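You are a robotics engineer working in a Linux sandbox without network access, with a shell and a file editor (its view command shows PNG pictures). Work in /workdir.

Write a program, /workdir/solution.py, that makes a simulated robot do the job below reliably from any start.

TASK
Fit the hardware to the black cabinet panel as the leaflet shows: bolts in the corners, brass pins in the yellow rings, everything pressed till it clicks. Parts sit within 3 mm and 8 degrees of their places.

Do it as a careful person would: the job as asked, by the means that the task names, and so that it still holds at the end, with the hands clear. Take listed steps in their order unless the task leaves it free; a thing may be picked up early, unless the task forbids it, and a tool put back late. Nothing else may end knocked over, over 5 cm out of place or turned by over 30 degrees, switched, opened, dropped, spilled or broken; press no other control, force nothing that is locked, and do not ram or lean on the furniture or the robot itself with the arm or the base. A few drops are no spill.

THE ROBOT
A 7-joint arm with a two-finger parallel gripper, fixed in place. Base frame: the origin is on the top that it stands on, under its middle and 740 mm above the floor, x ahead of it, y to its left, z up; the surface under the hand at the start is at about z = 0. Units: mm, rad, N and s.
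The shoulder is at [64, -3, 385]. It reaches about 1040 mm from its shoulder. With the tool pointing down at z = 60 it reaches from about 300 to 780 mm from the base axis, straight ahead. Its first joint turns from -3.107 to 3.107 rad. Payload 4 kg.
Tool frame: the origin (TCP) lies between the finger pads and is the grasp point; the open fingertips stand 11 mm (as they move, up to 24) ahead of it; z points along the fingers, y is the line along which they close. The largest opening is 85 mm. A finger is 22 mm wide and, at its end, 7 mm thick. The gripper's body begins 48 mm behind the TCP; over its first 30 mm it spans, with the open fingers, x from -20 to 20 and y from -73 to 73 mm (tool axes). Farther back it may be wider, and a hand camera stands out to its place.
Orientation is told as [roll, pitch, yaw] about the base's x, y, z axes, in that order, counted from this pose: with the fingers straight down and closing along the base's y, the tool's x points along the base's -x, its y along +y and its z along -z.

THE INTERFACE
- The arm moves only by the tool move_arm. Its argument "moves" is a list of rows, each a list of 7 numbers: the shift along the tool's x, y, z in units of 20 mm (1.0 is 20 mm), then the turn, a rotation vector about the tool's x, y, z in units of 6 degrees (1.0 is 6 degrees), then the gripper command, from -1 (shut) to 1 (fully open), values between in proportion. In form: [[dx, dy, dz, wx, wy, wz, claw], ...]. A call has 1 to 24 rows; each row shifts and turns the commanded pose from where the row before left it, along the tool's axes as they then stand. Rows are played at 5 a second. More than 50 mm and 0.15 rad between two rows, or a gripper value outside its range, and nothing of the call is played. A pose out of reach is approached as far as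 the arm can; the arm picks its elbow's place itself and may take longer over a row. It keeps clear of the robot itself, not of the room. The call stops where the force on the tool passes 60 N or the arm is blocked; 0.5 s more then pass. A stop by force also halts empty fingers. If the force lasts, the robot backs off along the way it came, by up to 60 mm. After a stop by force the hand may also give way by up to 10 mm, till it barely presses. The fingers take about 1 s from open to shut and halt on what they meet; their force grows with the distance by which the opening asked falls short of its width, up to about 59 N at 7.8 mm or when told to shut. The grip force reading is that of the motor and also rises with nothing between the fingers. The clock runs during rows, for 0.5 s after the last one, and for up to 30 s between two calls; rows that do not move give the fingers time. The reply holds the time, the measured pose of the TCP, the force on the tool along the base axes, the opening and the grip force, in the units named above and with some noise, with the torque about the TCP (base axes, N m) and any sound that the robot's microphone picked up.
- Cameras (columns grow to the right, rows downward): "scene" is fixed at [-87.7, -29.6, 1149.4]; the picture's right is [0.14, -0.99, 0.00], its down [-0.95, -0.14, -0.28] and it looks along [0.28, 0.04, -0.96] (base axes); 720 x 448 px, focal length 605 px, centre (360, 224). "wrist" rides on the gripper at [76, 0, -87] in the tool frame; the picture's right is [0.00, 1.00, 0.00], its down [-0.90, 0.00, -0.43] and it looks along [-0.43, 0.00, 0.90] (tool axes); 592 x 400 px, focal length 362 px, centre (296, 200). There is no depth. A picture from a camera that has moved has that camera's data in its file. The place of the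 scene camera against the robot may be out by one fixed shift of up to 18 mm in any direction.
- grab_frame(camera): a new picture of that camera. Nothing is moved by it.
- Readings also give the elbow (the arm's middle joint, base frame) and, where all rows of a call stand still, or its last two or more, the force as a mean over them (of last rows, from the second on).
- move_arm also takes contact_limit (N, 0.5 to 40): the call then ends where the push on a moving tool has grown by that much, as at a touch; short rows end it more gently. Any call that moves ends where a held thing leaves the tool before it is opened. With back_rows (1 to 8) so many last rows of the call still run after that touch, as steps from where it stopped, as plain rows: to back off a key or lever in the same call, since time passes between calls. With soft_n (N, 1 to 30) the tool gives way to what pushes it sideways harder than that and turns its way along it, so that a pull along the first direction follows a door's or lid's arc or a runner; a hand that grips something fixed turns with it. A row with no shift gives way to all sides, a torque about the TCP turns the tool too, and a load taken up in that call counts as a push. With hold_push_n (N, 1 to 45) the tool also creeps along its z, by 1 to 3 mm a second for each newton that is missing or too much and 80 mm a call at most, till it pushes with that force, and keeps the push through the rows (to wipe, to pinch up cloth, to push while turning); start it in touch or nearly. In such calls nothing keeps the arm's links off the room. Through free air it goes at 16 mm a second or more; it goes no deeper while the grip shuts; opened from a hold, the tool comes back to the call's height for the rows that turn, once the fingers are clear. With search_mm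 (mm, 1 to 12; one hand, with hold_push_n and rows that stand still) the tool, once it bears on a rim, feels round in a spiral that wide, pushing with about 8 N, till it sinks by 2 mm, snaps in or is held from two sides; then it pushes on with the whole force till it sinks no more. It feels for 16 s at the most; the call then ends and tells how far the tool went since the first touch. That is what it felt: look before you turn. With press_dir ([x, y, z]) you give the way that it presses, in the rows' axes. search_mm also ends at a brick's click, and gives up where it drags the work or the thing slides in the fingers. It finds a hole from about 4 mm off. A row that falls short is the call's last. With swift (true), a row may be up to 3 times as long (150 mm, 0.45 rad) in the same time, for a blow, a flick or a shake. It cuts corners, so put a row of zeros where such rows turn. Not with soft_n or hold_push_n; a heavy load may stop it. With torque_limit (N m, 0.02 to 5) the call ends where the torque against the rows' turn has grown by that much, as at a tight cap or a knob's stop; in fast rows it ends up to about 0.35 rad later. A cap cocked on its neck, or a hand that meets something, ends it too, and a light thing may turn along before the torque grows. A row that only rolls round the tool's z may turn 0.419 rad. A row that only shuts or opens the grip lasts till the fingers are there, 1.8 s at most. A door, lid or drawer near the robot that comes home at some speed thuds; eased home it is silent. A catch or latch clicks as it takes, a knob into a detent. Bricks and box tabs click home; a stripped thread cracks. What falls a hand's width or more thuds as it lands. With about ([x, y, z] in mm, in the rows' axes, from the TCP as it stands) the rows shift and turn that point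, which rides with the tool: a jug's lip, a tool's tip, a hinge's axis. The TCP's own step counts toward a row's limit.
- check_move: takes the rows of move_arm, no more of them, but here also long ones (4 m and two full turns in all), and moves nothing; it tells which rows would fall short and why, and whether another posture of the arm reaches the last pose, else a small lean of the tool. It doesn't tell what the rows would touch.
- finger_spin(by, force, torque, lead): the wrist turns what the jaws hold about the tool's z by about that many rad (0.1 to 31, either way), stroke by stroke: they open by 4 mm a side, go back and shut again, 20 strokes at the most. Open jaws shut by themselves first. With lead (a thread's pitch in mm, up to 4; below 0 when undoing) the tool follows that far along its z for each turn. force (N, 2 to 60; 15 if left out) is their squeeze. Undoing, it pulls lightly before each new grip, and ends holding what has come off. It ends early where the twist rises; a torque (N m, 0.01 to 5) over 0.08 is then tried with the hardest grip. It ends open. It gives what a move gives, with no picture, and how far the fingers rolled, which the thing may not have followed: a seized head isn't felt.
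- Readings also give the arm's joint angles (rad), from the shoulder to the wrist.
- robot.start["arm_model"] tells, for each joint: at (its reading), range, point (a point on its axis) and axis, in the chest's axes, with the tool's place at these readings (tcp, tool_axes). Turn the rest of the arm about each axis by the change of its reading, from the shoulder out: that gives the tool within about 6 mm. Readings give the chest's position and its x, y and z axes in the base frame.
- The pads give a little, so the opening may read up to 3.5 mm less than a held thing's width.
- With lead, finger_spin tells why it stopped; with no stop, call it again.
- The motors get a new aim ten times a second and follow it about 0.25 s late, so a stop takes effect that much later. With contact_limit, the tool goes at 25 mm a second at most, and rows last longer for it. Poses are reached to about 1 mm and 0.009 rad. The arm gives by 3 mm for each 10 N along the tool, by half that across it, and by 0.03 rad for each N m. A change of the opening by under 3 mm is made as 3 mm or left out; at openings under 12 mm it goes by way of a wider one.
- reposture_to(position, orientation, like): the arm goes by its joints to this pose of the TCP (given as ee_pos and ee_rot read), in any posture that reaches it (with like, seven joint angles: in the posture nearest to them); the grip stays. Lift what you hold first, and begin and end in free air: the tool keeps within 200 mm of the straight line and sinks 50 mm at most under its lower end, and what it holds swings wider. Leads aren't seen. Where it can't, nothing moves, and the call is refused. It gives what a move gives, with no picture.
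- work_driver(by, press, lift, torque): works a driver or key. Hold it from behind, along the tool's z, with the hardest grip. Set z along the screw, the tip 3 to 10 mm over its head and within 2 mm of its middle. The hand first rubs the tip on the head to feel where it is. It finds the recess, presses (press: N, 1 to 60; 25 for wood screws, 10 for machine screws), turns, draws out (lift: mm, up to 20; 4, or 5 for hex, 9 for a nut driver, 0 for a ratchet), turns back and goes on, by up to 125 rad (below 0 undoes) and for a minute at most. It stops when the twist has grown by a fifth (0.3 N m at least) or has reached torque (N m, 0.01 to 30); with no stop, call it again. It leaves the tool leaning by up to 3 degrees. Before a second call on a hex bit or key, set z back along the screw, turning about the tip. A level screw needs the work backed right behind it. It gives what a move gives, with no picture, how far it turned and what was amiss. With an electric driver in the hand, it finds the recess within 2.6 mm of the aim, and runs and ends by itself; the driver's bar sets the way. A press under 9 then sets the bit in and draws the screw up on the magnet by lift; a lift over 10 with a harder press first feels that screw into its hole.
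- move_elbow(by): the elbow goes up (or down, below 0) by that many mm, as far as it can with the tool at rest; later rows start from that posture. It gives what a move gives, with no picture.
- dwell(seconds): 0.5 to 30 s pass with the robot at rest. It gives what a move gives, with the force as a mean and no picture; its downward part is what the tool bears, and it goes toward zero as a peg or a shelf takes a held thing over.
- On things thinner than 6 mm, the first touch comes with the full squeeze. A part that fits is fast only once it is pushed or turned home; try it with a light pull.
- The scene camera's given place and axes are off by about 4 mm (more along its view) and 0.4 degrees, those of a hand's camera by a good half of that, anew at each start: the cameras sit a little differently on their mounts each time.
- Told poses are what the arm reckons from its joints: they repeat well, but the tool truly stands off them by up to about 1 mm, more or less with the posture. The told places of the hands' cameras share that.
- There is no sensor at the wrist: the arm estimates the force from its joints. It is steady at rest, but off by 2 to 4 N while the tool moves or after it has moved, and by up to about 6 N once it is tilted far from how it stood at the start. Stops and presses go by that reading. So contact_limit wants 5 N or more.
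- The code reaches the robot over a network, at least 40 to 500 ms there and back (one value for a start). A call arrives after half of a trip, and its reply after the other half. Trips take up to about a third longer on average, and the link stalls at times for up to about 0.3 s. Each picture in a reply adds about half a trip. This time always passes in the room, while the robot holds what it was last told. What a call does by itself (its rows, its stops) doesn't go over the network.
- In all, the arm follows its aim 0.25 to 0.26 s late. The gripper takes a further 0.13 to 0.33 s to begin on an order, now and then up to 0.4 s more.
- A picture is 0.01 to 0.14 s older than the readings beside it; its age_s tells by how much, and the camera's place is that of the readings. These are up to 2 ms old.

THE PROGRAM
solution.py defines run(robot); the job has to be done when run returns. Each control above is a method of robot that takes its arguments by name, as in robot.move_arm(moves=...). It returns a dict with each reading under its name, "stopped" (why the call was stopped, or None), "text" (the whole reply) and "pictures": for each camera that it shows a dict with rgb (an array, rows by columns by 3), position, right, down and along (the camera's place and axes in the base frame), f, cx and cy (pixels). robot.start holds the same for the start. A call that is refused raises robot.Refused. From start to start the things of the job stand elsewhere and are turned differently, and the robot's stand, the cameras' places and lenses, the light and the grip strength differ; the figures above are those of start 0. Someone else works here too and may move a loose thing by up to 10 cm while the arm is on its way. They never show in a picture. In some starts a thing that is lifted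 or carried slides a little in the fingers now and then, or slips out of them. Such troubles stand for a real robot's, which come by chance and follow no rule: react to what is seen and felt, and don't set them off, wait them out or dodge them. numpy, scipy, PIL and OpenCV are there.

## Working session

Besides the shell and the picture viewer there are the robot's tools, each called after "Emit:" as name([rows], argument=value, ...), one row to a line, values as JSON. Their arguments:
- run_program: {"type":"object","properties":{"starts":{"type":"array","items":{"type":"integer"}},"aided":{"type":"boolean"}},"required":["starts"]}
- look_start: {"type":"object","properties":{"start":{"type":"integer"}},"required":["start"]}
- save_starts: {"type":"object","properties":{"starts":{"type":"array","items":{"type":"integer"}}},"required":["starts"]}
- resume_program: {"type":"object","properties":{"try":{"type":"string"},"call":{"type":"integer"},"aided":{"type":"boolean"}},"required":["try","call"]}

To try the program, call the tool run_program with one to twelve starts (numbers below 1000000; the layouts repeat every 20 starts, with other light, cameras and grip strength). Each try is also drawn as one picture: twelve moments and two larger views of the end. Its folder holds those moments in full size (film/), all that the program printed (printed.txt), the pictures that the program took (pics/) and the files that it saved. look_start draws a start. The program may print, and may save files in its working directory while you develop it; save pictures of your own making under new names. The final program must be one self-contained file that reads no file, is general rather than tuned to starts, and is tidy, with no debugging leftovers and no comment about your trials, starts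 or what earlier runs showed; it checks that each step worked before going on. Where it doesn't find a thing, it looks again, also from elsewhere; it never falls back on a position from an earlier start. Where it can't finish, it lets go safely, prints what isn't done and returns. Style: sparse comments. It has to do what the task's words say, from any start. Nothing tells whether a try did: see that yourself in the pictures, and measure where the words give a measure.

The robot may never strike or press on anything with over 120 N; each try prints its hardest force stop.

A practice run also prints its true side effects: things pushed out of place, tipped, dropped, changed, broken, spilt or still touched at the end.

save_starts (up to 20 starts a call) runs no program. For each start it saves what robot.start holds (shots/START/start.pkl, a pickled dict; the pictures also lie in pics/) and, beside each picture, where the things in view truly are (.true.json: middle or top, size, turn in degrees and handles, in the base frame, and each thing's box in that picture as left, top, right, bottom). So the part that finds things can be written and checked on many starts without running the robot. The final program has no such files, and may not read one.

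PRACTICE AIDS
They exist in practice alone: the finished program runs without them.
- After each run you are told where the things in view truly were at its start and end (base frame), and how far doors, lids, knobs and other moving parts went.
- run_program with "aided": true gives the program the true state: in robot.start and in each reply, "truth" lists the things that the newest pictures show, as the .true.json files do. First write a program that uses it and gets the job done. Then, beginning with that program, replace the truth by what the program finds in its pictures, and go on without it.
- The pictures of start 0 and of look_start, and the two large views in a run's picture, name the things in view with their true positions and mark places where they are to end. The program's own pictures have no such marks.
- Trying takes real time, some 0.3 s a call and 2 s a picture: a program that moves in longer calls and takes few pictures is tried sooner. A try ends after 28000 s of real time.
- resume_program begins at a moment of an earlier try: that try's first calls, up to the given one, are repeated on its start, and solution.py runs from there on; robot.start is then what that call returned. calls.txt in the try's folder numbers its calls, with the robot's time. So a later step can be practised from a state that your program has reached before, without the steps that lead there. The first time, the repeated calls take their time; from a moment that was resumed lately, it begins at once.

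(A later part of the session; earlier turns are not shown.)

```bash
cd /workdir; cat src/e_panel.py src/f_shape.py src/g_kinds.py
```

```text
# ---------------------------------------------------------------- the panel
# From here on places are in the panel's frame: its middle, x to the right, y toward the groove.

TABLE, BOARD, RACK, PANEL = 0.0, 15.0, 27.0, 33.0
HOLES = np.array([(x, y, 2.5) for y in (-93, 66) for x in (-64, -32, 0, 32, 64)]
                 + [(x, -93, 4) for x in (-138, -106, 106, 138)]
                 + [(x, y, 4) for x in (-189, 189) for y in (-92, -40, 20, 72)]
                 + [(x, 98, 2.5) for x in (-118, -102, 47, 63)] + [(135, 50, 5), (135, 82, 5)], float)
HOLE_TOPS = np.column_stack([HOLES[:, :2], np.full(len(HOLES), PANEL)])


def hole_spots(view):
    """Places on the panel's level where a small warm spot lies on a dark ground."""
    rgb = view.soft
    scale = view.f / (view.eye[2] - PANEL)
    warm = cv2.GaussianBlur(rgb[..., 0] - rgb[..., 2], (0, 0), 2.8 * scale)
    size = int(13 * scale) * 2 + 1
    ground = cv2.medianBlur(view.rgb, size).astype(np.float32)
    rise = warm - (ground[..., 0] - ground[..., 2])
    dull = (np.abs(ground[..., 0] - ground[..., 2]) < 0.2 * ground[..., 1] + 4) & (ground[..., 1] < 170)
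    peak = (rise == cv2.dilate(rise, np.ones((size // 2, size // 2)))) & dull & view.free & (rise > 3)
    v, u = np.nonzero(peak)
    keep = np.argsort(-rise[v, u])[:70]
    return view.on_level(np.column_stack([u, v])[keep], PANEL)[:, :2] if len(keep) else np.zeros((0, 2))


def match_panel(view):
    """The panel's frame from the pattern of its holes, or None."""
    spots, holes = hole_spots(view) @ (1, 1j), HOLES[:, :2] @ (1, 1j)
    if len(spots) < 12:
        return None
    i, j = np.triu_indices(len(spots), 1)
    seen, known = spots[j] - spots[i], holes[None] - holes[:, None]
    k, a, b = np.nonzero((np.abs(np.abs(seen)[:, None, None] - np.abs(known)) < 3) & (np.abs(known) > 120))
    if not len(k):
        return None
    spin = seen[k] / known[a, b]
    spin /= np.abs(spin)
    origin = (spots[i[k]] + spots[j[k]] - spin * (holes[a] + holes[b])) / 2
    guess = origin[:, None] + spin[:, None] * holes
    miss, nearest = cKDTree(np.column_stack([spots.real, spots.imag])).query(
        np.stack([guess.real, guess.imag], -1), distance_upper_bound=5)
    score = np.clip(1 - (miss / 5) ** 2, 0, 1).sum(axis=1)
    best = np.argmax(score)
    hit = np.isfinite(miss[best])
    rivals = score[np.abs(guess - guess[best]).max(axis=1) > 20]
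    if hit.sum() < 14 or score[best] < rivals.max(initial=0) + 3:
        return None
    p, q = holes[hit], spots[nearest[best, hit]]
    yaw = np.angle(np.sum((q - q.mean()) * np.conj(p - p.mean())))
    origin = q.mean() - np.exp(1j * yaw) * p.mean()
    return flat(origin.real, origin.imag, 0, yaw)


def find_holes(view, reach):
    """Indices and pixel places of the open holes whose light rims show within reach of their places."""
    angles = np.arange(24) * np.pi / 12
    ring = np.column_stack([np.cos(angles), np.sin(angles), 0 * angles])
    grid = np.arange(-reach, reach + 0.01, 0.5)
    shifts = np.array([(x, y, 0) for x in grid for y in grid])
    light = view.soft[..., 0]
    found, places = [], []
    for k, (top, radius) in enumerate(zip(HOLE_TOPS, HOLES[:, 2])):
        ray = view.eye - top
        pixel = np.linalg.norm(ray) / view.f
        if ray[2] < 0.45 * np.linalg.norm(ray) or not view.sees(top + ring * (radius + 3)).all():
            continue
        rim, outer, inner = (sample(light, view.project(top + shifts[:, None] + ring * r))
                             for r in (radius + 0.8, radius + 2.2 + pixel, radius * 0.35))
        fit = np.clip(rim - outer, -30, 30).mean(axis=1) + 0.3 * np.clip(rim - inner, -60, 60).mean(axis=1)
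        if fit.max() < 12 or inner[np.argmax(fit)].mean() > 1.1 * outer[np.argmax(fit)].mean():
            continue
        middle = top + shifts[np.argmax(fit)]
        radii = radius + 1.3 + np.linspace(-1, 1, 21) * (0.6 + 1.2 * pixel)
        fall = -np.diff(sample(light, view.project(middle + ring[:, None] * radii[:, None])), axis=1)
        strength = fall.max(axis=1)
        weight = np.clip(fall - 0.5 * strength[:, None], 0, None)
        edge = weight @ (radii[1:] + radii[:-1]) / 2 / (weight.sum(axis=1) + 1e-6)
        A = np.column_stack([ring[:, :2], np.ones(24)])
        w = np.clip(strength / max(np.median(strength), 1e-3), 0, 1)
        for _ in range(3):
            x = np.linalg.lstsq(A * w[:, None], edge * w, rcond=None)[0]
            off = np.abs(A @ x - edge)
            w = w / np.sqrt(1 + (off / (0.5 * pixel)) ** 2)
        if np.percentile(off, 75) < 0.1 + 0.3 * pixel and abs(x[2] - radius - 1.3) < 0.5 + 0.6 * pixel:
            found.append(k)
            places.append(view.project(middle + (x[0], x[1], 0)))
    return np.array(found, int), np.reshape(places, (-1, 2))


def ringed_holes(views):
    """In each row of shelf holes, the one with a bright ring round it."""
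    angles = np.arange(16) * np.pi / 8
    circles = np.array([9, 13])[:, None, None] * np.column_stack([np.cos(angles), np.sin(angles), 0 * angles])

    def glow(top):
        rings = [sample(view.soft[..., 0], view.project(top + circles))[:, view.sees(top + circles[1])] for view in views]
        ring, outside = np.hstack(rings + [np.zeros((2, 1))])
        return np.median(ring - outside)

    return [pose(max(row, key=glow)) for row in HOLE_TOPS[:10].reshape(2, 5, 3)]


def calibrate(views, frame):
    """The panel's frame and the camera's seat on its mount that fit the holes in all views."""
    mount = np.eye(4)
    for reach in (7, 2):
        sights = [(view, *find_holes(view.settle(frame, mount), reach)) for view in views]
        sights = [s for s in sights if len(s[1]) >= 4]

        def unpack(x):
            return flat(x[0], x[1], x[2], x[3] / 200) @ frame, pose(x[4:7], turn(x[7:10] / 200))

        def misses(x):
            P, M = unpack(x)
            out = [x[2:3] / 0.5, x[4:7] / 8, x[7:10] / 2.5, x[10:] / 0.4]
            for (view, found, places), slack in zip(sights, x[10:].reshape(-1, 6)):
                view.C = nudged(inv(P) @ view.told @ M, slack * (1, 1, 1, 1e-3, 1e-3, 1e-3))
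                out.append((view.project(HOLE_TOPS[found]) - places).ravel() / 0.3)
            return np.concatenate(out)

        if len(sights) < 3:
            raise Trouble("too few holes are seen")
        frame, mount = unpack(least_squares(misses, np.zeros(10 + 6 * len(sights)), loss="soft_l1", max_nfev=20).x)
    return frame, mount


# ---------------------------------------------------------------- shapes

def slab(x0, x1, y0, y1, z0, z1, bevel=0.0):
    """The corners of a box whose top edges may be bevelled."""
    levels = [(z0, 0), (z1 - bevel, 0), (z1, bevel)] if bevel else [(z0, 0), (z1, 0)]
    return np.array([(x, y, z) for z, b in levels for x in (x0 + b, x1 - b) for y in (y0 + b, y1 - b)], float)


def turned(x, y, *profile, sides=16):
    """The corners of an upright round body, from pairs of height and radius."""
    angles = (np.arange(sides) + 0.5) * 2 * np.pi / sides
    return np.array([(x + r * np.cos(a), y + r * np.sin(a), z) for z, r in profile for a in angles])


def prism(outline, z0, z1):
    return np.array([(x, y, z) for z in (z0, z1) for x, y in outline], float)


def box_planes(boxes):
    normals = np.concatenate([boxes[:, :3, :3], -boxes[:, :3, :3]], axis=2).transpose(0, 2, 1)
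    offsets = -np.einsum("bfi,bi->bf", normals, boxes[:, :3, 3]) - np.tile(boxes[:, 3, :3], 2)
    return np.dstack([normals, offsets]).reshape(-1, 4), np.arange(len(boxes)) * 6


def hidden(points, eye, planes, starts, slack=0.15):
    """Whether the lines from the points to the eye pass through one of some convex bodies."""
    if not len(planes) or not len(points):
        return np.zeros(len(points), bool)
    a = planes[:, :3] @ points.T + planes[:, 3:] + slack
    b = (planes[:, :3] @ eye + planes[:, 3] + slack)[:, None] - a
    t = -a / np.where(np.abs(b) < 1e-9, 1e-9, b)
    enter = np.maximum.reduceat(np.where(b < -1e-9, t, 0), starts)
    leave = np.minimum.reduceat(np.where(b < -1e-9, 1, t), starts)
    return (np.maximum(enter, 0) < np.minimum(leave, 1)).any(axis=0)


class Shape:
    """A body of convex pieces, with flat marks on it, as points along its edges and on its faces."""

    def __init__(self, pieces, marks=(), spacing=1.6):
        self.pieces = list(pieces)
        self.corners = np.concatenate(self.pieces)
        self.middle = (self.corners.min(axis=0) + self.corners.max(axis=0)) / 2
        self.radius = np.linalg.norm(self.corners - self.middle, axis=1).max()
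        self.boxes = np.array([block(*np.column_stack([p.min(axis=0), p.max(axis=0)]).ravel()) for p in self.pieces])
        planes, edges, skin, first = [], [], [], 0
        for points in self.pieces:
            hull = ConvexHull(points)
            planes.append(np.unique(hull.equations.round(5), axis=0))
            for f, (corners, neighbours) in enumerate(zip(hull.simplices, hull.neighbors)):
                n, (a, b, c) = hull.equations[f, :3], points[corners]
                skin += [((u * a + v * b + (1 - u - v) * c), n, np.linalg.norm(np.cross(b - a, c - a)))
                         for u, v in ((0.2, 0.2), (0.6, 0.2), (0.2, 0.6))]
                for k, g in enumerate(neighbours):
                    if g > f and n @ hull.equations[g, :3] < 0.9999:
                        edges.append((*(first + np.delete(corners, k)), n, hull.equations[g, :3], False))
            first += len(points)
        for outline, normal in marks:
            n = len(outline)
            edges += [(first + k, first + (k + 1) % n, np.array(normal), np.array(normal), True) for k in range(n)]
            first += n
        self.planes, self.starts = np.concatenate(planes), np.cumsum([0] + [len(p) for p in planes[:-1]])
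        self.skin, self.skin_normals, self.skin_areas = (np.array(column) for column in zip(*skin))
        nodes = np.concatenate([self.corners] + [outline for outline, _ in marks])
        i, j, one, other, drawn = (np.array(column) for column in zip(*edges))
        length = np.linalg.norm(nodes[j] - nodes[i], axis=1)
        count = np.ceil(length / spacing).astype(int)
        e = np.repeat(np.arange(len(i)), count)
        t = np.concatenate([(np.arange(n) + 0.5) / n for n in count])[:, None]
        self.points, self.runs = nodes[i[e]] * (1 - t) + nodes[j[e]] * t, (nodes[j] - nodes[i])[e] / count[e, None]
        self.one, self.other = one[e], other[e]
        bend = np.sum(self.one * self.other, axis=1)
        self.crease = np.where(drawn[e], 0.7, np.where(bend < 0.3, 0.8, np.where(bend < 0.85, 0.3, 0.0)))
        self.links = i[e], j[e], t

    def showing(self, eye):
        """The indices and weights of the edge points that show toward an eye in the shape's own frame."""
        ray = eye - self.points
        a, b = np.sum(self.one * ray, axis=1) > 0, np.sum(self.other * ray, axis=1) > 0
        weight = np.where(a != b, 1.0, self.crease * a)
        k = np.nonzero(weight)[0]
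        k = k[~hidden(self.points[k], eye, self.planes, self.starts)]
        return k, weight[k]

    def edges(self, T, view, screens=None):
        """The edge points that a view shows: index, place, pixel, normal in the picture and weight."""
        k, weight = self.showing(carry(inv(T), view.eye))
        p = carry(T, self.points[k])
        if screens is not None:
            keep = ~hidden(p, view.eye, *screens, slack=0.7)
            k, p, weight = k[keep], p[keep], weight[keep]
        uv = view.project(p)
        run = view.project(p + self.runs[k] @ T[:3, :3].T) - uv
        length = np.linalg.norm(run, axis=1) + 1e-9
        keep = view.shows(uv)
        normal = run[:, ::-1] * (-1, 1) / length[:, None]
        return k[keep], p[keep], uv[keep], normal[keep], (weight * length)[keep]


def edge_peaks(view, uv, normal, offsets):
    """How clearly an edge crosses each normal at each offset, from 0 to 1."""
    slopes = sample(view.slopes, uv[:, None] + normal[:, None] * offsets[:, None])
    nx, ny = normal.T[..., None]
    strength = np.sqrt(np.maximum(slopes[..., 0] * (nx ** 2 - ny ** 2) + slopes[..., 1] * 2 * nx * ny, 0))
    top = ndimage.maximum_filter1d(strength, 5, axis=1) + 1e-6
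    return (strength / top) ** 4 * top ** 2 / (top ** 2 + 1)


def stiffness(shifts, turns, axes=np.eye(3)):
    """How firmly a guess is trusted, from its spread along and about three axes."""
    S = np.zeros((6, 6))
    S[:3, :3] = axes / np.square(np.ones(3) * shifts) @ axes.T
    S[3:, 3:] = axes / np.square(np.ones(3) * turns) @ axes.T
    return S


def fit(shape, guess, views, trust, boxes=(), reach=3.0):
    """The pose near the guess at which the shape's edges lie on those in the views."""
    screens = box_planes(boxes) if len(boxes) else None
    pivot = pose(shape.middle)
    start = T = guess @ pivot
    scales = [view.f / np.linalg.norm(view.eye - T[:3, 3]) for view in views]
    spread = max(reach * np.mean(scales) / 2, 0.8)
    while True:
        offsets = np.arange(-np.ceil(5 * spread + 3), np.ceil(5 * spread + 3) + 1) / 2
        rows = []
        for view in views:
            _, p, uv, normal, weight = shape.edges(T @ inv(pivot), view, screens)
            if len(p):
                depth = (p - view.eye) @ view.C[:3, 2]
                g = np.column_stack([normal * view.f, -np.sum(normal * (uv - view.centre), axis=1)])
                g = g @ view.C[:3, :3].T / depth[:, None]
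                rows.append((np.hstack([g, np.cross(p - T[:3, 3], g)]), edge_peaks(view, uv, normal, offsets), weight))
        if not rows:
            return guess
        J, peaks, weight = (np.concatenate(column) for column in zip(*rows))
        strayed = np.concatenate([T[:3, 3] - start[:3, 3], turn_of(T[:3, :3] @ start[:3, :3].T)])
        step = np.zeros(6)
        for _ in range(6):
            pull = peaks * np.exp(-0.5 * ((offsets - (J @ step)[:, None]) / spread) ** 2)
            mass = pull.sum(axis=1) + 1e-9
            w = weight * mass / (mass + 0.6) / (8 * spread ** 2)
            step = np.linalg.solve((J.T * w) @ J + trust, (J.T * w) @ (pull @ offsets / mass) - trust @ strayed)
        T = nudged(T, step)
        if spread <= 0.8:
            return T @ inv(pivot)
        spread = max(spread * 0.6, 0.8)


# ---------------------------------------------------------------- the kit
# A part's own frame lies at the level of the panel's top when the part is fitted.

def peg(x, y, radius, depth):
    return turned(x, y, (-depth, radius - 1), (1 - depth, radius), (0, radius))


def disc(x, y, z, radius, sides=12):
    return turned(x, y, (z, radius), sides=sides), EZ


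def window(x0, x1, y, z):
    return np.array([(x0, -y, z), (x1, -y, z), (x1, y, z), (x0, y, z)]), EZ


def mirrored(outline):
    return [(x, s * y) for x, y in outline for s in (1, -1)]


SHAPES = {
    "dowel": Shape([turned(0, 0, (-12, 2.8), (-10.8, 3.9), (16.8, 3.9), (18, 2.8))]),
    "bolt": Shape([peg(0, 0, 3.9, 10), turned(0, 0, (0, 4.9), (1.6, 4.9)), turned(0, 0, (1.6, 3.9), (25.7, 3.9)),
                   turned(0, 0, (25.7, 1.8), (29.3, 1.8)),
                   turned(0, 0, (29.3, 2.3), (30.6, 3.7), (33.6, 3.7), (34.6, 2.7))]),
    "pin": Shape([peg(0, 0, 2.3, 9), turned(0, 0, (0, 4.9), (1.3, 4.9)), turned(0, 0, (1.3, 3.9), (13, 3.9), (14, 2.9))]),
    "clip": Shape([slab(-14, 14, -7, 7, 0, 16.2), peg(-8, 0, 2.3, 9), peg(8, 0, 2.3, 9)],
                  [window(2.2, 9.7, 4.3, 16.2), window(-9.7, -2.2, 4.3, 16.2)]),
    "plate": Shape([prism([(s * x, y) for x, y in mirrored([(20, 9), (22, 8.6), (23.7, 7.5), (24.8, 5.9), (25.2, 4)])
                           for s in (1, -1)], 0, 3.8),
                    slab(-6, 6, -20, 20, 0, 10.5, 1.5), peg(-16, 0, 3.8, 10), peg(16, 0, 3.8, 10)],
                   [disc(-16, 0, 4.3, 3.6), disc(16, 0, 4.3, 3.6)]),
    "hinge": Shape([slab(-9, 9, -23.4, 25.8, 4, 18), slab(-5, 5, -13, 13, 18, 22, 1.3),
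                    np.array([(x, y, z) for x in (-8.5, 8.5)
                              for y, z in ((-23.4, 18), (-38.2, 16.6), (-53.6, 11.5), (-53.6, 6), (-23.4, 4.2))]),
                    turned(0, -66.8, (-2.5, 17.5), (9.3, 17.5), sides=24), slab(-6, 6, -66.7, -53.6, 8, 11)]
                   + [prism([(s * x, y - 70.8) for x, y in mirrored([(16, 8.5), (26.2, 7.5), (28.7, 6.2), (29.7, 3.5)])],
                            8, 9.5) for s in (1, -1)],
                   [disc(0, -66.8, 9.3, 15.8, 24), disc(-24, -70.8, 9.5, 2), disc(24, -70.8, 9.5, 2), disc(0, 20, 18, 2.8)]),
    "hinge cover": Shape([slab(-8.7, 8.7, -16.8, 16.8, 18, 26.8, 0.4)]),
    "hanger": Shape([slab(-18, 18, -26, 26, 0, 18.5, 2), peg(0, -16, 4.8, 10), peg(0, 16, 4.8, 10),
                     slab(-6, 6, 26, 66.2, 6, 8.5), slab(-16, 6, 66.2, 68.8, 3, 13)]),
    "hanger cover": Shape([slab(-20.8, 20.8, -28.8, 28.8, 1, 21, 0.3)],
                          [(np.array([(-9.2, 28.8, 1), (9.2, 28.8, 1), (9.2, 28.8, 14.5), (-9.2, 28.8, 14.5)]), EY)]),
}


def tilted(axis, *angles):
    return [turn(axis * a * DEG) for a in angles]


class Kind:
    """A sort of part: its colour, the ways it can lie, its homes on the board and its places on the panel."""

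    def __init__(self, name, colour, twin, lies, homes, places):
        self.name, self.colour, self.twin = name, colour, twin
        self.shape = SHAPES[name]
        self.lies = lies
        self.homes = [flat(*home) for home in homes]
        self.places = [flat(x, y, PANEL) for x, y in places]
        self.round = name in ("dowel", "bolt", "pin")
        self.all_lies = [turn(EX * tilt * DEG) @ turn(EZ * spin) for tilt in range(0, 181, 12 if self.round else 22)
                         for spin in np.linspace(0, np.pi if twin else 2 * np.pi, endpoint=False, num=1 if self.round
                                                 else int((8 if twin else 16) * np.sin(tilt * DEG) + 1))]

    def stands(self, T, seats, height=11.0):
        """Whether a part at T stands on one of the seats, or up to a height over it."""
        upright = abs(T[2, 2]) if self.round and self.twin else T[2, 2]
        offs = [carry(T, self.shape.middle) - carry(seat, self.shape.middle) for seat in seats]
        return upright > 0.93 and any(np.hypot(*off[:2]) < 3.5 and -3 < off[2] < height for off in offs)

    def started(self, place):
        """The ways in which a part may stand on a place before it has clicked in."""
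        poses = [shifted(place, EZ * z) for z in (1, 4, 7)]
        if self.name == "hinge":
            poses.append(place @ pose(self.shape.middle, turn(EX * 14 * DEG)) @ pose(-self.shape.middle))
        return poses

    def resting(self, lie, x, y, level, yaw):
        """The pose of the part as it lies on a level with its middle over a point."""
        R = turn(EZ * yaw) @ lie
        middle = R @ self.shape.middle
        return pose((x - middle[0], y - middle[1], level - (self.shape.corners @ R[2]).min()), R)


PALE, WOOD, BRASS, TEAL = range(4)
ROW = (-395, -350, -305, -260)
KINDS = [
    Kind("dowel", WOOD, True, tilted(EX, 90), [(x, -145, RACK) for x in ROW],
         [(-189, -40), (-189, 20), (189, -40), (189, 20)]),
    Kind("bolt", PALE, False, tilted(EX, 92), [(x, -85, RACK) for x in ROW],
         [(-189, -92), (-189, 72), (189, -92), (189, 72)]),
    Kind("pin", BRASS, False, tilted(EX, 94.5), [(-400, -20, RACK), (-362, -20, RACK)], []),
    Kind("clip", PALE, True, tilted(EX, 90, 0, 180) + tilted(EY, 90), [(-315, -20, RACK), (-258, -20, RACK)],
         [(-110, 98), (55, 98)]),
    Kind("plate", PALE, True, tilted(EX, 0, 31, 90) + tilted(EY, 47),
         [(280, -145, RACK), (380, -145, RACK)], [(-122, -93), (122, -93)]),
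    Kind("hinge", PALE, False, tilted(EX, -4.5, 172) + tilted(EY, 77, -77), [(280, -0.5, 18.7), (380, -0.5, 18.7)],
         [(-122, -93), (122, -93)]),
    Kind("hinge cover", TEAL, True, tilted(EY, 0, 90), [(280, 93, 9.5), (380, 93, 9.5)], [(-122, -93), (122, -93)]),
    Kind("hanger", PALE, False, tilted(EY, 0, 35, -35, 90, -90, 180), [(-380, 60, RACK)], [(135, 66)]),
    Kind("hanger cover", PALE, False, tilted(EY, 0), [(-280, 75, 14.5)], [(135, 66)]),
]
PIN = KINDS[2]
RESTS_ON = {"hinge": "plate", "hinge cover": "hinge", "hanger cover": "hanger"}

FLOORS = np.array([block(-1200, 1200, -900, 900, -60, TABLE), block(-440, 440, -190, 140, 0, BOARD),
                   block(-200, 200, -130, 130, 0, PANEL)])
RACKS = np.array([block(-412, -243, -157, -133, 0, RACK), block(-412, -243, -97, -73, 0, RACK),
                  block(-417, -239, -32, -8, 0, RACK), block(-392, -368, 34, 86, 0, RACK),
                  block(-297, -263, 50, 100, 0, 32)]
                 + [block(x - a, x + a, y - b, y + b, 0, z) for x in (280, 380) for y, a, b, z in (
                     (-145, 24, 9, RACK), (0, 8, 23, 22.5), (0, 5, 19, 28), (93, 8, 15, 27.5), (93, 4, 12, 31))]
                 + [block(s * x0, s * x1, t * y0, t * y1, 0, 30) for s in (1, -1) for t in (1, -1)
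                    for x0, x1, y0, y1 in ((200, 208, 102, 138), (172, 208, 130, 138), (0, 25, 130, 138), (200, 208, 0, 26))])
FURNITURE = np.concatenate([FLOORS, RACKS])
FIXED = Shape([*corners_of(FURNITURE[1:])], [(slab(-200, 200, 109, 114, PANEL, PANEL)[[0, 1, 3, 2]], EZ)], 2.5)
WALL = np.array([block(-900, -630, -900, 900, 0, 1500)])


def ground(points, boxes=FURNITURE):
    """The height of the furniture under the points."""
    over = (np.abs(points[..., None, :2] - boxes[:, :2, 3]) < boxes[:, 3, :2]).all(axis=-1)
    return (over * (boxes[:, 2, 3] + boxes[:, 3, 2])).max(axis=-1)


class Part:
    def __init__(self, kind, T, score=0.0):
        self.kind, self.T, self.score = kind, T, score
        self.fitted = False

    @property
    def middle(self):
        return carry(self.T, self.kind.shape.middle)

    @property
    def boxes(self):
        return placed(self.T, self.kind.shape.boxes)
```

```bash
cd /workdir; cat src/h_arm.py src/j_bench.py
```

```text
# ---------------------------------------------------------------- moving

def steps(A, B, step=45.0):
    d, a = apart(A, B)
    n = int(max(1, np.ceil(d / step), np.ceil(a / 0.14)))
    return [between(A, B, (i + 1) / n) for i in range(n)]


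def hand_boxes(gap):
    return np.concatenate([finger_boxes(gap), body_boxes(gap)])


def lowest(T, boxes):
    return corners_of(placed(T, boxes))[..., 2].min()


class Arm:
    """The robot's controls, with poses in the working frame."""

    def __init__(self, robot):
        self.robot = robot
        self.kin = Kinematics(robot.start)
        self.frame, self.mount = np.eye(4), np.eye(4)
        self.opening, self.holding = 85.0, None
        self.clicks = self.pops = 0
        self.read(robot.start)
        self.aim = self.T

    def adopt(self, frame, mount):
        change = inv(frame) @ self.frame
        self.T, self.aim = change @ self.T, change @ self.aim
        self.frame = self.kin.frame = frame
        self.mount = mount

    def read(self, reply):
        self.reply = reply
        R = Rotation.from_euler("xyz", reply["ee_rot"]).as_matrix() @ DOWN
        self.T = inv(self.frame) @ pose(reply["ee_pos"], R)
        self.q = np.array(reply["joint angles"])
        self.gap = reply["finger_gap"]
        self.force = np.array(reply.get("mean force", reply["force"])) @ self.frame[:3, :3]
        heard = " ".join(line for line in reply.get("text", "").split("\n") if line.startswith("heard"))
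        self.clicks += "snap" in heard or "click" in heard
        self.pops += "pop" in heard
        return reply

    def play(self, poses, **options):
        """Runs through the poses; false if the arm stopped short."""
        rows, at = [], self.aim
        for T in poses:
            D = inv(at) @ T
            rows.append([float(v) for v in (*D[:3, 3] / 20, *turn_of(D[:3, :3]) / (6 * DEG), self.opening / 42.5 - 1)])
            at = T
        for i in range(0, len(rows), 24):
            try:
                reply = self.read(self.robot.move_arm(moves=rows[i:i + 24], **options))
            except self.robot.Refused as refusal:
                raise Trouble(f"a move was refused: {refusal}")
            stopped = reply["stopped"] or "out of reach" in reply["text"]
            self.aim = self.T if stopped else poses[min(i + 23, len(poses) - 1)]
            self.check_grip()
            if stopped:
                return False
        return True

    def check_grip(self):
        if self.holding and not self.holding - 4.5 < self.gap < self.holding + 3:
            self.holding = self.gap if self.gap > 2.5 else None
            raise Trouble("the part has shifted in the fingers" if self.holding else "the part has slipped out")

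    def line(self, T, step=45.0, **options):
        return self.play(steps(self.aim, T, step), **options)

    def glide(self, T, **options):
        """Moves on to a pose, making up for how far the arm now stands off its aim."""
        return self.line(T @ inv(self.T) @ self.aim, **options)

    def grip(self, opening):
        self.opening = float(opening)
        self.play([self.aim])

    def take(self, width):
        """Shuts the fingers on a thing of this width; false, and open again, if they find none."""
        opening = self.opening
        self.grip(0)
        if width - 4.5 < self.gap < width + 3:
            self.holding = width
        else:
            self.grip(opening)
        return self.holding is not None

    def release(self):
        self.holding = None
        self.grip(min(max(self.gap + 7, 13), 85))

    def reposture(self, q):
        """Goes by the joints to these angles; false if the arm will not."""
        B = self.kin.chain(q)[0]
        angles = Rotation.from_matrix(B[:3, :3] @ DOWN).as_euler("xyz")
        try:
            self.read(self.robot.reposture_to(position=B[:3, 3].tolist(), orientation=angles.tolist(), like=q.tolist()))
        except self.robot.Refused as refusal:
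            log('   refused',refusal)
            return False
        self.aim = self.T
        self.check_grip()
        return True

    def sort_out(self, goal, obstacles, boxes):
        """Brings the joints back to the posture that is reckoned with, over the hand's place or over the goal."""
        self.line(self.raised(self.T, boxes, 130))
        options = []
        for T, height in itertools.product((self.T, goal), (130, 210, 290, 370)):
            T = self.raised(T, boxes, height)
            if np.isfinite(self.kin.strain(T)):
                q = self.kin.solve(T)
                path = np.linspace(self.q, q, 2 * int(np.abs(q - self.q).max() / 0.4) + 3)
                room = min(clearance(placed(self.kin.forward(p), boxes), obstacles, 25) for p in path[1:])
                options.append((self.kin.strain(T) + apart(self.T, T)[0] / 200 - room / 3, path))
        for _, path in cheapest(options, 1):
            if not self.reposture(path[-1]):
                for q in path[2::2]:
                    self.reposture(q)

    def in_posture(self):
        """Whether the joints stand about as they are reckoned to."""
        q = self.kin.solve(self.aim)
        if q is None or abs(self.q[2]) > 0.4 or abs(self.q[6]) > 2.98:
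            return False
        roll = (self.q - q)[[4, 6]] @ self.kin.signs[[4, 6]]
        return abs(self.q[4] - q[4]) < 1.5 and abs(roll) < 1.5

    def swing(self, A, B):
        """Poses from A to B on a straight line in joint space."""
        qa, qb = self.kin.solve(A), self.kin.solve(B)
        Da, Db = inv(self.kin.forward(qa)) @ A, inv(self.kin.forward(qb)) @ B
        n = int(np.abs(qb - qa).sum() / 0.05) + 2
        fine = [self.kin.forward(qa + (qb - qa) * t) @ between(Da, Db, t) for t in np.linspace(0, 1, n)]
        path = [A]
        for T, after in zip(fine[1:-1], fine[2:]):
            d, a = apart(path[-1], after)
            if d > 45 or a > 0.14:
                path += steps(path[-1], T)
        return path[1:] + steps(path[-1], B)

    def raised(self, T, boxes, height):
        """An easy pose over T at which the boxes clear a height."""
        lift = EZ * max(0.0, height - lowest(T, boxes))
        outward = unit((T[:3, 3] - inv(self.frame)[:3, 3]) * (1, 1, 0))
        options = [shifted(T, lift + outward * out) for out in (0, 40, -40, 80, 120)]
        return min(options, key=lambda V: self.kin.strain(V) + np.linalg.norm(V[:2, 3] - T[:2, 3]) / 60)

    def leg(self, A, B):
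        """Poses from A to B, on a straight line where that lies within reach."""
        line = steps(A, B)
        reached = [self.kin.solve(T) is not None for T in [A] + line]
        return self.swing(A, B) if reached[0] and reached[-1] and not all(reached) else line

    def route(self, goal, obstacles, boxes):
        def room(T):
            return clearance(placed(T, boxes), obstacles)

        best, widest = None, -np.inf
        ends = min(room(self.aim), room(goal), 12.0)
        for height in (0, 90, 140, 200, 290, 380):
            A, B = (self.raised(T, boxes, height) if height else T for T in (self.aim, goal))
            if self.kin.solve(A) is None or self.kin.solve(B) is None:
                continue
            up, across, down = self.leg(self.aim, A), self.swing(A, B), self.leg(B, goal)
            wanted = min(20, ends + 0.15 * apart(A, B)[0] + 20 * apart(A, B)[1])
            spare = min([room(T) - wanted + 1 for T in across] + [room(T) - ends + 1 for T in up + down])
            if spare > widest:
                best, widest = (up if height else []) + across + (down if height else []), spare
            if spare >= 0:
                break
        if widest < -min(14, ends + 2):
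            raise Trouble("there is no free way")
        return best

    def travel(self, goal, obstacles, load=()):
        """Takes the hand, with the boxes of its load, to a pose by a free way."""
        boxes = np.concatenate([hand_boxes(max(self.gap, self.opening)), np.reshape(load, (-1, 4, 4))])
        sorted_out = False
        for _ in range(4):
            if self.kin.solve(self.aim) is None:
                self.line(self.raised(self.aim, boxes, lowest(self.aim, boxes) + 20))
            arrived = self.play(self.route(goal, obstacles, boxes))
            d, a = apart(self.T, goal)
            if arrived and d < 3.5 and a < 0.03 and (sorted_out or self.in_posture()):
                return
            self.aim = self.T
            if not arrived or not self.in_posture():
                self.sort_out(goal, obstacles, boxes)
                sorted_out = True
        raise Trouble("the arm did not arrive")

    def look(self):
        picture = self.robot.grab_frame(camera="wrist")["pictures"]["wrist"]
        return View(picture, self.gap).settle(self.frame, self.mount)

    def viewpoint(self, target, distance, toward, obstacles, spread=(0, 12, 24), yaws=24):
        """An easy tool pose whose camera faces the target from about the direction toward, or None."""
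        options = []
        across = unit(np.cross(toward, (0.6, 0.8, 0.01)))
        for off in spread:
            for around in np.arange(8 if off else 1) * np.pi / 4:
                z = -turn(turn(toward * around) @ across * off * DEG) @ toward
                for yaw in (np.arange(yaws) * 2 * np.pi / yaws if np.isscalar(yaws) else yaws):
                    y = np.array([np.cos(yaw), np.sin(yaw), 0])
                    x = unit(np.cross(y, z))
                    T = pose(target - z * distance, np.column_stack([x, np.cross(z, x), z])) @ inv(CAMERA)
                    strain = self.kin.strain(T)
                    if np.isfinite(strain) and T[2, 2] < -0.2:
                        options.append((off / 10 + 2 * strain + 0.3 * np.abs(self.kin.solve(T) - self.q).max(), T))
        for _, T in sorted(options, key=lambda option: option[0]):
            if clearance(placed(T, hand_boxes(self.opening)), obstacles) > 20:
                return T
        return None


# ---------------------------------------------------------------- the workplace

LEAFLET_LEAN = 27 * DEG
SURVEY = [(450, 110), (300, 110), (100, 110), (-100, 110), (-300, 120), (-440, 120), (-440, -20), (-300, -20),
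          (-440, -160), (-300, -160), (-100, -150), (100, -150), (300, -160), (450, -160), (450, -20), (300, -20),
          (100, -20), (-100, -20)]
WIDE_SURVEY = [(x, y) for n, y in enumerate((190, 60, -70, -200, -310))
               for x in range(-490, 531, 145)[::(-1) ** n] if abs(x) > 220 or -250 < y < 150]


def find_leaflet(views):
    """The room that the standing leaflet takes, from its light border; all of the back if it is not seen."""
    rim = [(s, 0, 0, 1) for s in range(-200, 201, 40)] + [
        (side * 210, t, -side, 0) for side in (1, -1) for t in range(10, 130, 20)]
    rim = np.array(rim, float)
    up = np.array([0, np.sin(LEAFLET_LEAN), np.cos(LEAFLET_LEAN)])
    pairs = np.array([np.outer(rim[:, 0] + d * rim[:, 2], EX) + np.outer(rim[:, 1] + d * rim[:, 3], up) for d in (4, -7)])
    feet = np.array([(x, y, 0) for x in range(-180, 181, 4) for y in range(148, 240, 3)], float)
    best = (0.35, None)
    for yaw in np.arange(-6, 7, 2) * DEG:
        points = feet[:, None, None] + pairs @ turn(EZ * yaw).T
        total, count = np.zeros((2, len(feet), len(rim)))
        for view in views:
            uv = view.project(points)
            light, shown = sample(view.soft[..., 2], uv), view.shows(uv).all(axis=1)
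            total += shown * ramp((light[:, 0] + 10) / (light[:, 1] + 10), 1.2, 2)
            count += shown
        score = (total / (count + 0.3)).mean(axis=1)
        if score.max() > best[0]:
            best = score.max(), flat(*feet[np.argmax(score)], yaw)
    foot, half = (flat(0, 155, 0), 340) if best[1] is None else (best[1], 214)
    return placed(foot @ pose(R=turn(EX * -LEAFLET_LEAN)), block(-half, half, -4, 90, 0, 302))


class Bench:
    """What is known about the things around the robot, and the looking that keeps it true."""

    def __init__(self, arm):
        self.arm = arm
        self.parts, self.refuted, self.last_seen = [], [], None
        self.find_panel()

    def find_panel(self):
        arm = self.arm
        self.fixed = np.concatenate([ROBOT_STAND, [block(-2000, 2000, -2000, 2000, -50, 280)]])
        arm.line(shifted(arm.aim, EZ * max(0, 380 - arm.aim[2, 3])))
        for x, y in ((330, 0), (330, -170), (330, 170), (220, -300), (220, 300), (460, 0)):
            overview = self.look_at(np.array([x, y, PANEL]), 520, EZ)
            frame = overview and match_panel(overview)
            if frame is not None:
                break
        else:
            raise Trouble("the panel was not found")
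        views = [overview]
        self.adopt(frame, np.eye(4), views)
        for x, yaw in ((-70, 90), (-60, 0), (0, 270), (60, 180), (70, 90)):
            views.append(self.look_at(np.array([x, 0, PANEL]), 280, EZ, yaws=(yaw + np.arange(-45, 46, 15)) * DEG))
        views = [view for view in views if view]
        self.adopt(*calibrate(views, frame), views)
        self.cast = colour_cast(views)
        PIN.places = ringed_holes(views)

    def adopt(self, frame, mount, views):
        self.arm.adopt(frame, mount)
        self.tall = np.concatenate([find_leaflet([view.settle(frame, mount) for view in views]),
                                    placed(inv(frame), ROBOT_STAND)])
        self.fixed = np.concatenate([FURNITURE, WALL, self.tall])

    def others(self, but=None):
        return np.concatenate([np.zeros((0, 4, 4))] + [part.boxes for part in self.parts if part is not but])

    def obstacles(self, but=None):
        return np.concatenate([self.fixed, self.others(but)])

    def loose(self, kind):
        return [part for part in self.parts if part.kind is kind and not part.fitted]

    def look_at(self, target, distance, toward, **options):
        """A view of a point from about a given direction, or None if the arm can't get there."""
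        obstacles = self.obstacles()
        T = self.arm.viewpoint(target, distance, toward, obstacles, **options)
        if T is None:
            return None
        try:
            self.arm.travel(T, obstacles)
        except Trouble:
            return None
        return self.arm.look()

    def survey(self, spots, height=260):
        self.arm.opening = 85.0
        views = [self.look_at(np.array([x, y, BOARD]), height, EZ, spread=(0, 12, 24, 34)) for x, y in spots]
        return [view.ignore(self.tall) for view in views if view]

    def close_views(self, point, distance=175, count=2):
        """Views of a point from different sides."""
        self.arm.opening = 85.0
        views, first = [], heading(self.arm.T[:3, 0])
        for azimuth in first + np.array([0, 120, -120, 60, -60, 180]) * DEG:
            toward = turn(EZ * azimuth) @ turn(EY * 27 * DEG) @ EZ
            if len(views) < count and all(unit(view.eye - point) @ toward < 0.93 for view in views):
                view = self.look_at(point, distance, toward, spread=(0, 12, 22))
                if view and not hidden(point[None], view.eye, *box_planes(self.tall))[0]:
                    views.append(view.ignore(self.tall))
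        return views

    def locate(self, part):
        """Measures from close by how a loose part lies; if it is not there, it is struck off."""
        kind = part.kind
        for _ in range(3):
            middle = part.middle
            views = self.close_views(middle, 150 + kind.shape.radius)
            self.strike_off(part)
            if not views:
                break
            best = examine(kind, part.T, views, self.cast)
            if best.score < 0.6:
                best = polish(best, views, self.cast)
            rivals = [] if overlap(best, self.parts) else [best]
            if not rivals or best.score < SURE:
                rivals += discover(views, self.cast, middle[:2] - 55, middle[:2] + 55, {kind: 1}, self.parts)
            best = max(rivals, key=lambda rival: rival.score, default=None)
            if best is None or best.score < CLOSE_ENOUGH:
                break
            part.T, part.score = best.T, best.score
            self.parts.append(part)
            if np.linalg.norm(part.middle - middle) < 25:
                break
        found = part in self.parts
        self.last_seen = None if found else middle
        self.refuted += [] if found else [part]
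        return found

    def stands_at(self, part, place, views):
        """Whether the views show the part on its place or part way into it."""
        if not views:
            return False
        kind, screens = part.kind, nearby(self.obstacles(part), place[:3, 3], 100)
        upright = place @ flat(0, 0, 0, heading((inv(place) @ part.T)[:, 0]))
        fits = [fit(kind.shape, guess, views, stiffness((0.8, 0.8, 2), 0.05), screens, 2.5)
                for guess in [part.T] + kind.started(upright)]
        T = max(fits, key=lambda T: support(kind.shape, T, views, screens))
        score = support(kind.shape, T, views, screens) * np.sqrt(colour_match(kind, T, views, self.cast, screens))
        log('stands',kind.name,'%.2f'%score,T[:3,3]-place[:3,3],'tilt %.1f'%(np.arccos(T[2,2])/DEG),'truth',truth_off(views[0],kind,place),views[0].name)
        keep(views[0],[(kind.shape,T)],carry(T,kind.shape.middle))
        if score < CLOSE_ENOUGH or not kind.stands(T, [place], 10):
            return False
        part.T, part.score = T, score
        return True

    def strike_off(self, part):
        """Forgets where a part is, but for a point to begin the search at."""
        self.parts.remove(part)
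        self.last_seen = part.middle

    def missing(self):
        counts = {kind: len(kind.homes) - sum(part.kind is kind for part in self.parts) for kind in KINDS}
        return {kind: count for kind, count in counts.items() if count > 0}

    def search(self, spots, height):
        """Looks for the missing parts from over the spots, and at the doubtful finds from close by."""
        views = self.survey(spots, height)
        low, high = np.min(spots, axis=0) - 120, np.max(spots, axis=0) + 120
        for _ in range(3 if views else 0):
            found = discover(views, self.cast, low, high, self.missing(), self.parts, self.refuted)
            self.parts += found
            log('found',[(p.kind.name,np.round(p.middle).astype(int).tolist(),round(float(p.score),2)) for p in found if len(found)<6 or p.score<0.45])
            doubtful = [part for part in found if part.score < 0.52 and not part.kind.stands(part.T, part.kind.homes, 3)]
            if all([self.locate(part) for part in doubtful]):
                break

    def find_missing(self):
        """Looks around where a part was last seen, then all over, then all over from elsewhere."""
        plans = [(SURVEY, 260), (WIDE_SURVEY, 230)]
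        if self.last_seen is not None:
            x, y = np.clip(self.last_seen[:2], (-430, -170), (440, 110))
            plans.insert(0, ([(x + dx, y + dy) for dx, dy in ((-60, -50), (60, -50), (60, 50), (-60, 50))], 250))
        for spots, height in plans:
            if self.missing():
                self.refuted = [] if spots is WIDE_SURVEY else self.refuted
                self.search(spots, height)
        log('missing',[k.name for k in self.missing()])
        self.last_seen = None

    def start_afresh(self, doubted):
        """Forgets all loose parts and finds them anew, at first leaving the doubted ones aside."""
        self.parts, self.refuted, self.last_seen = [part for part in self.parts if part.fitted], doubted, None
        self.find_missing()
```

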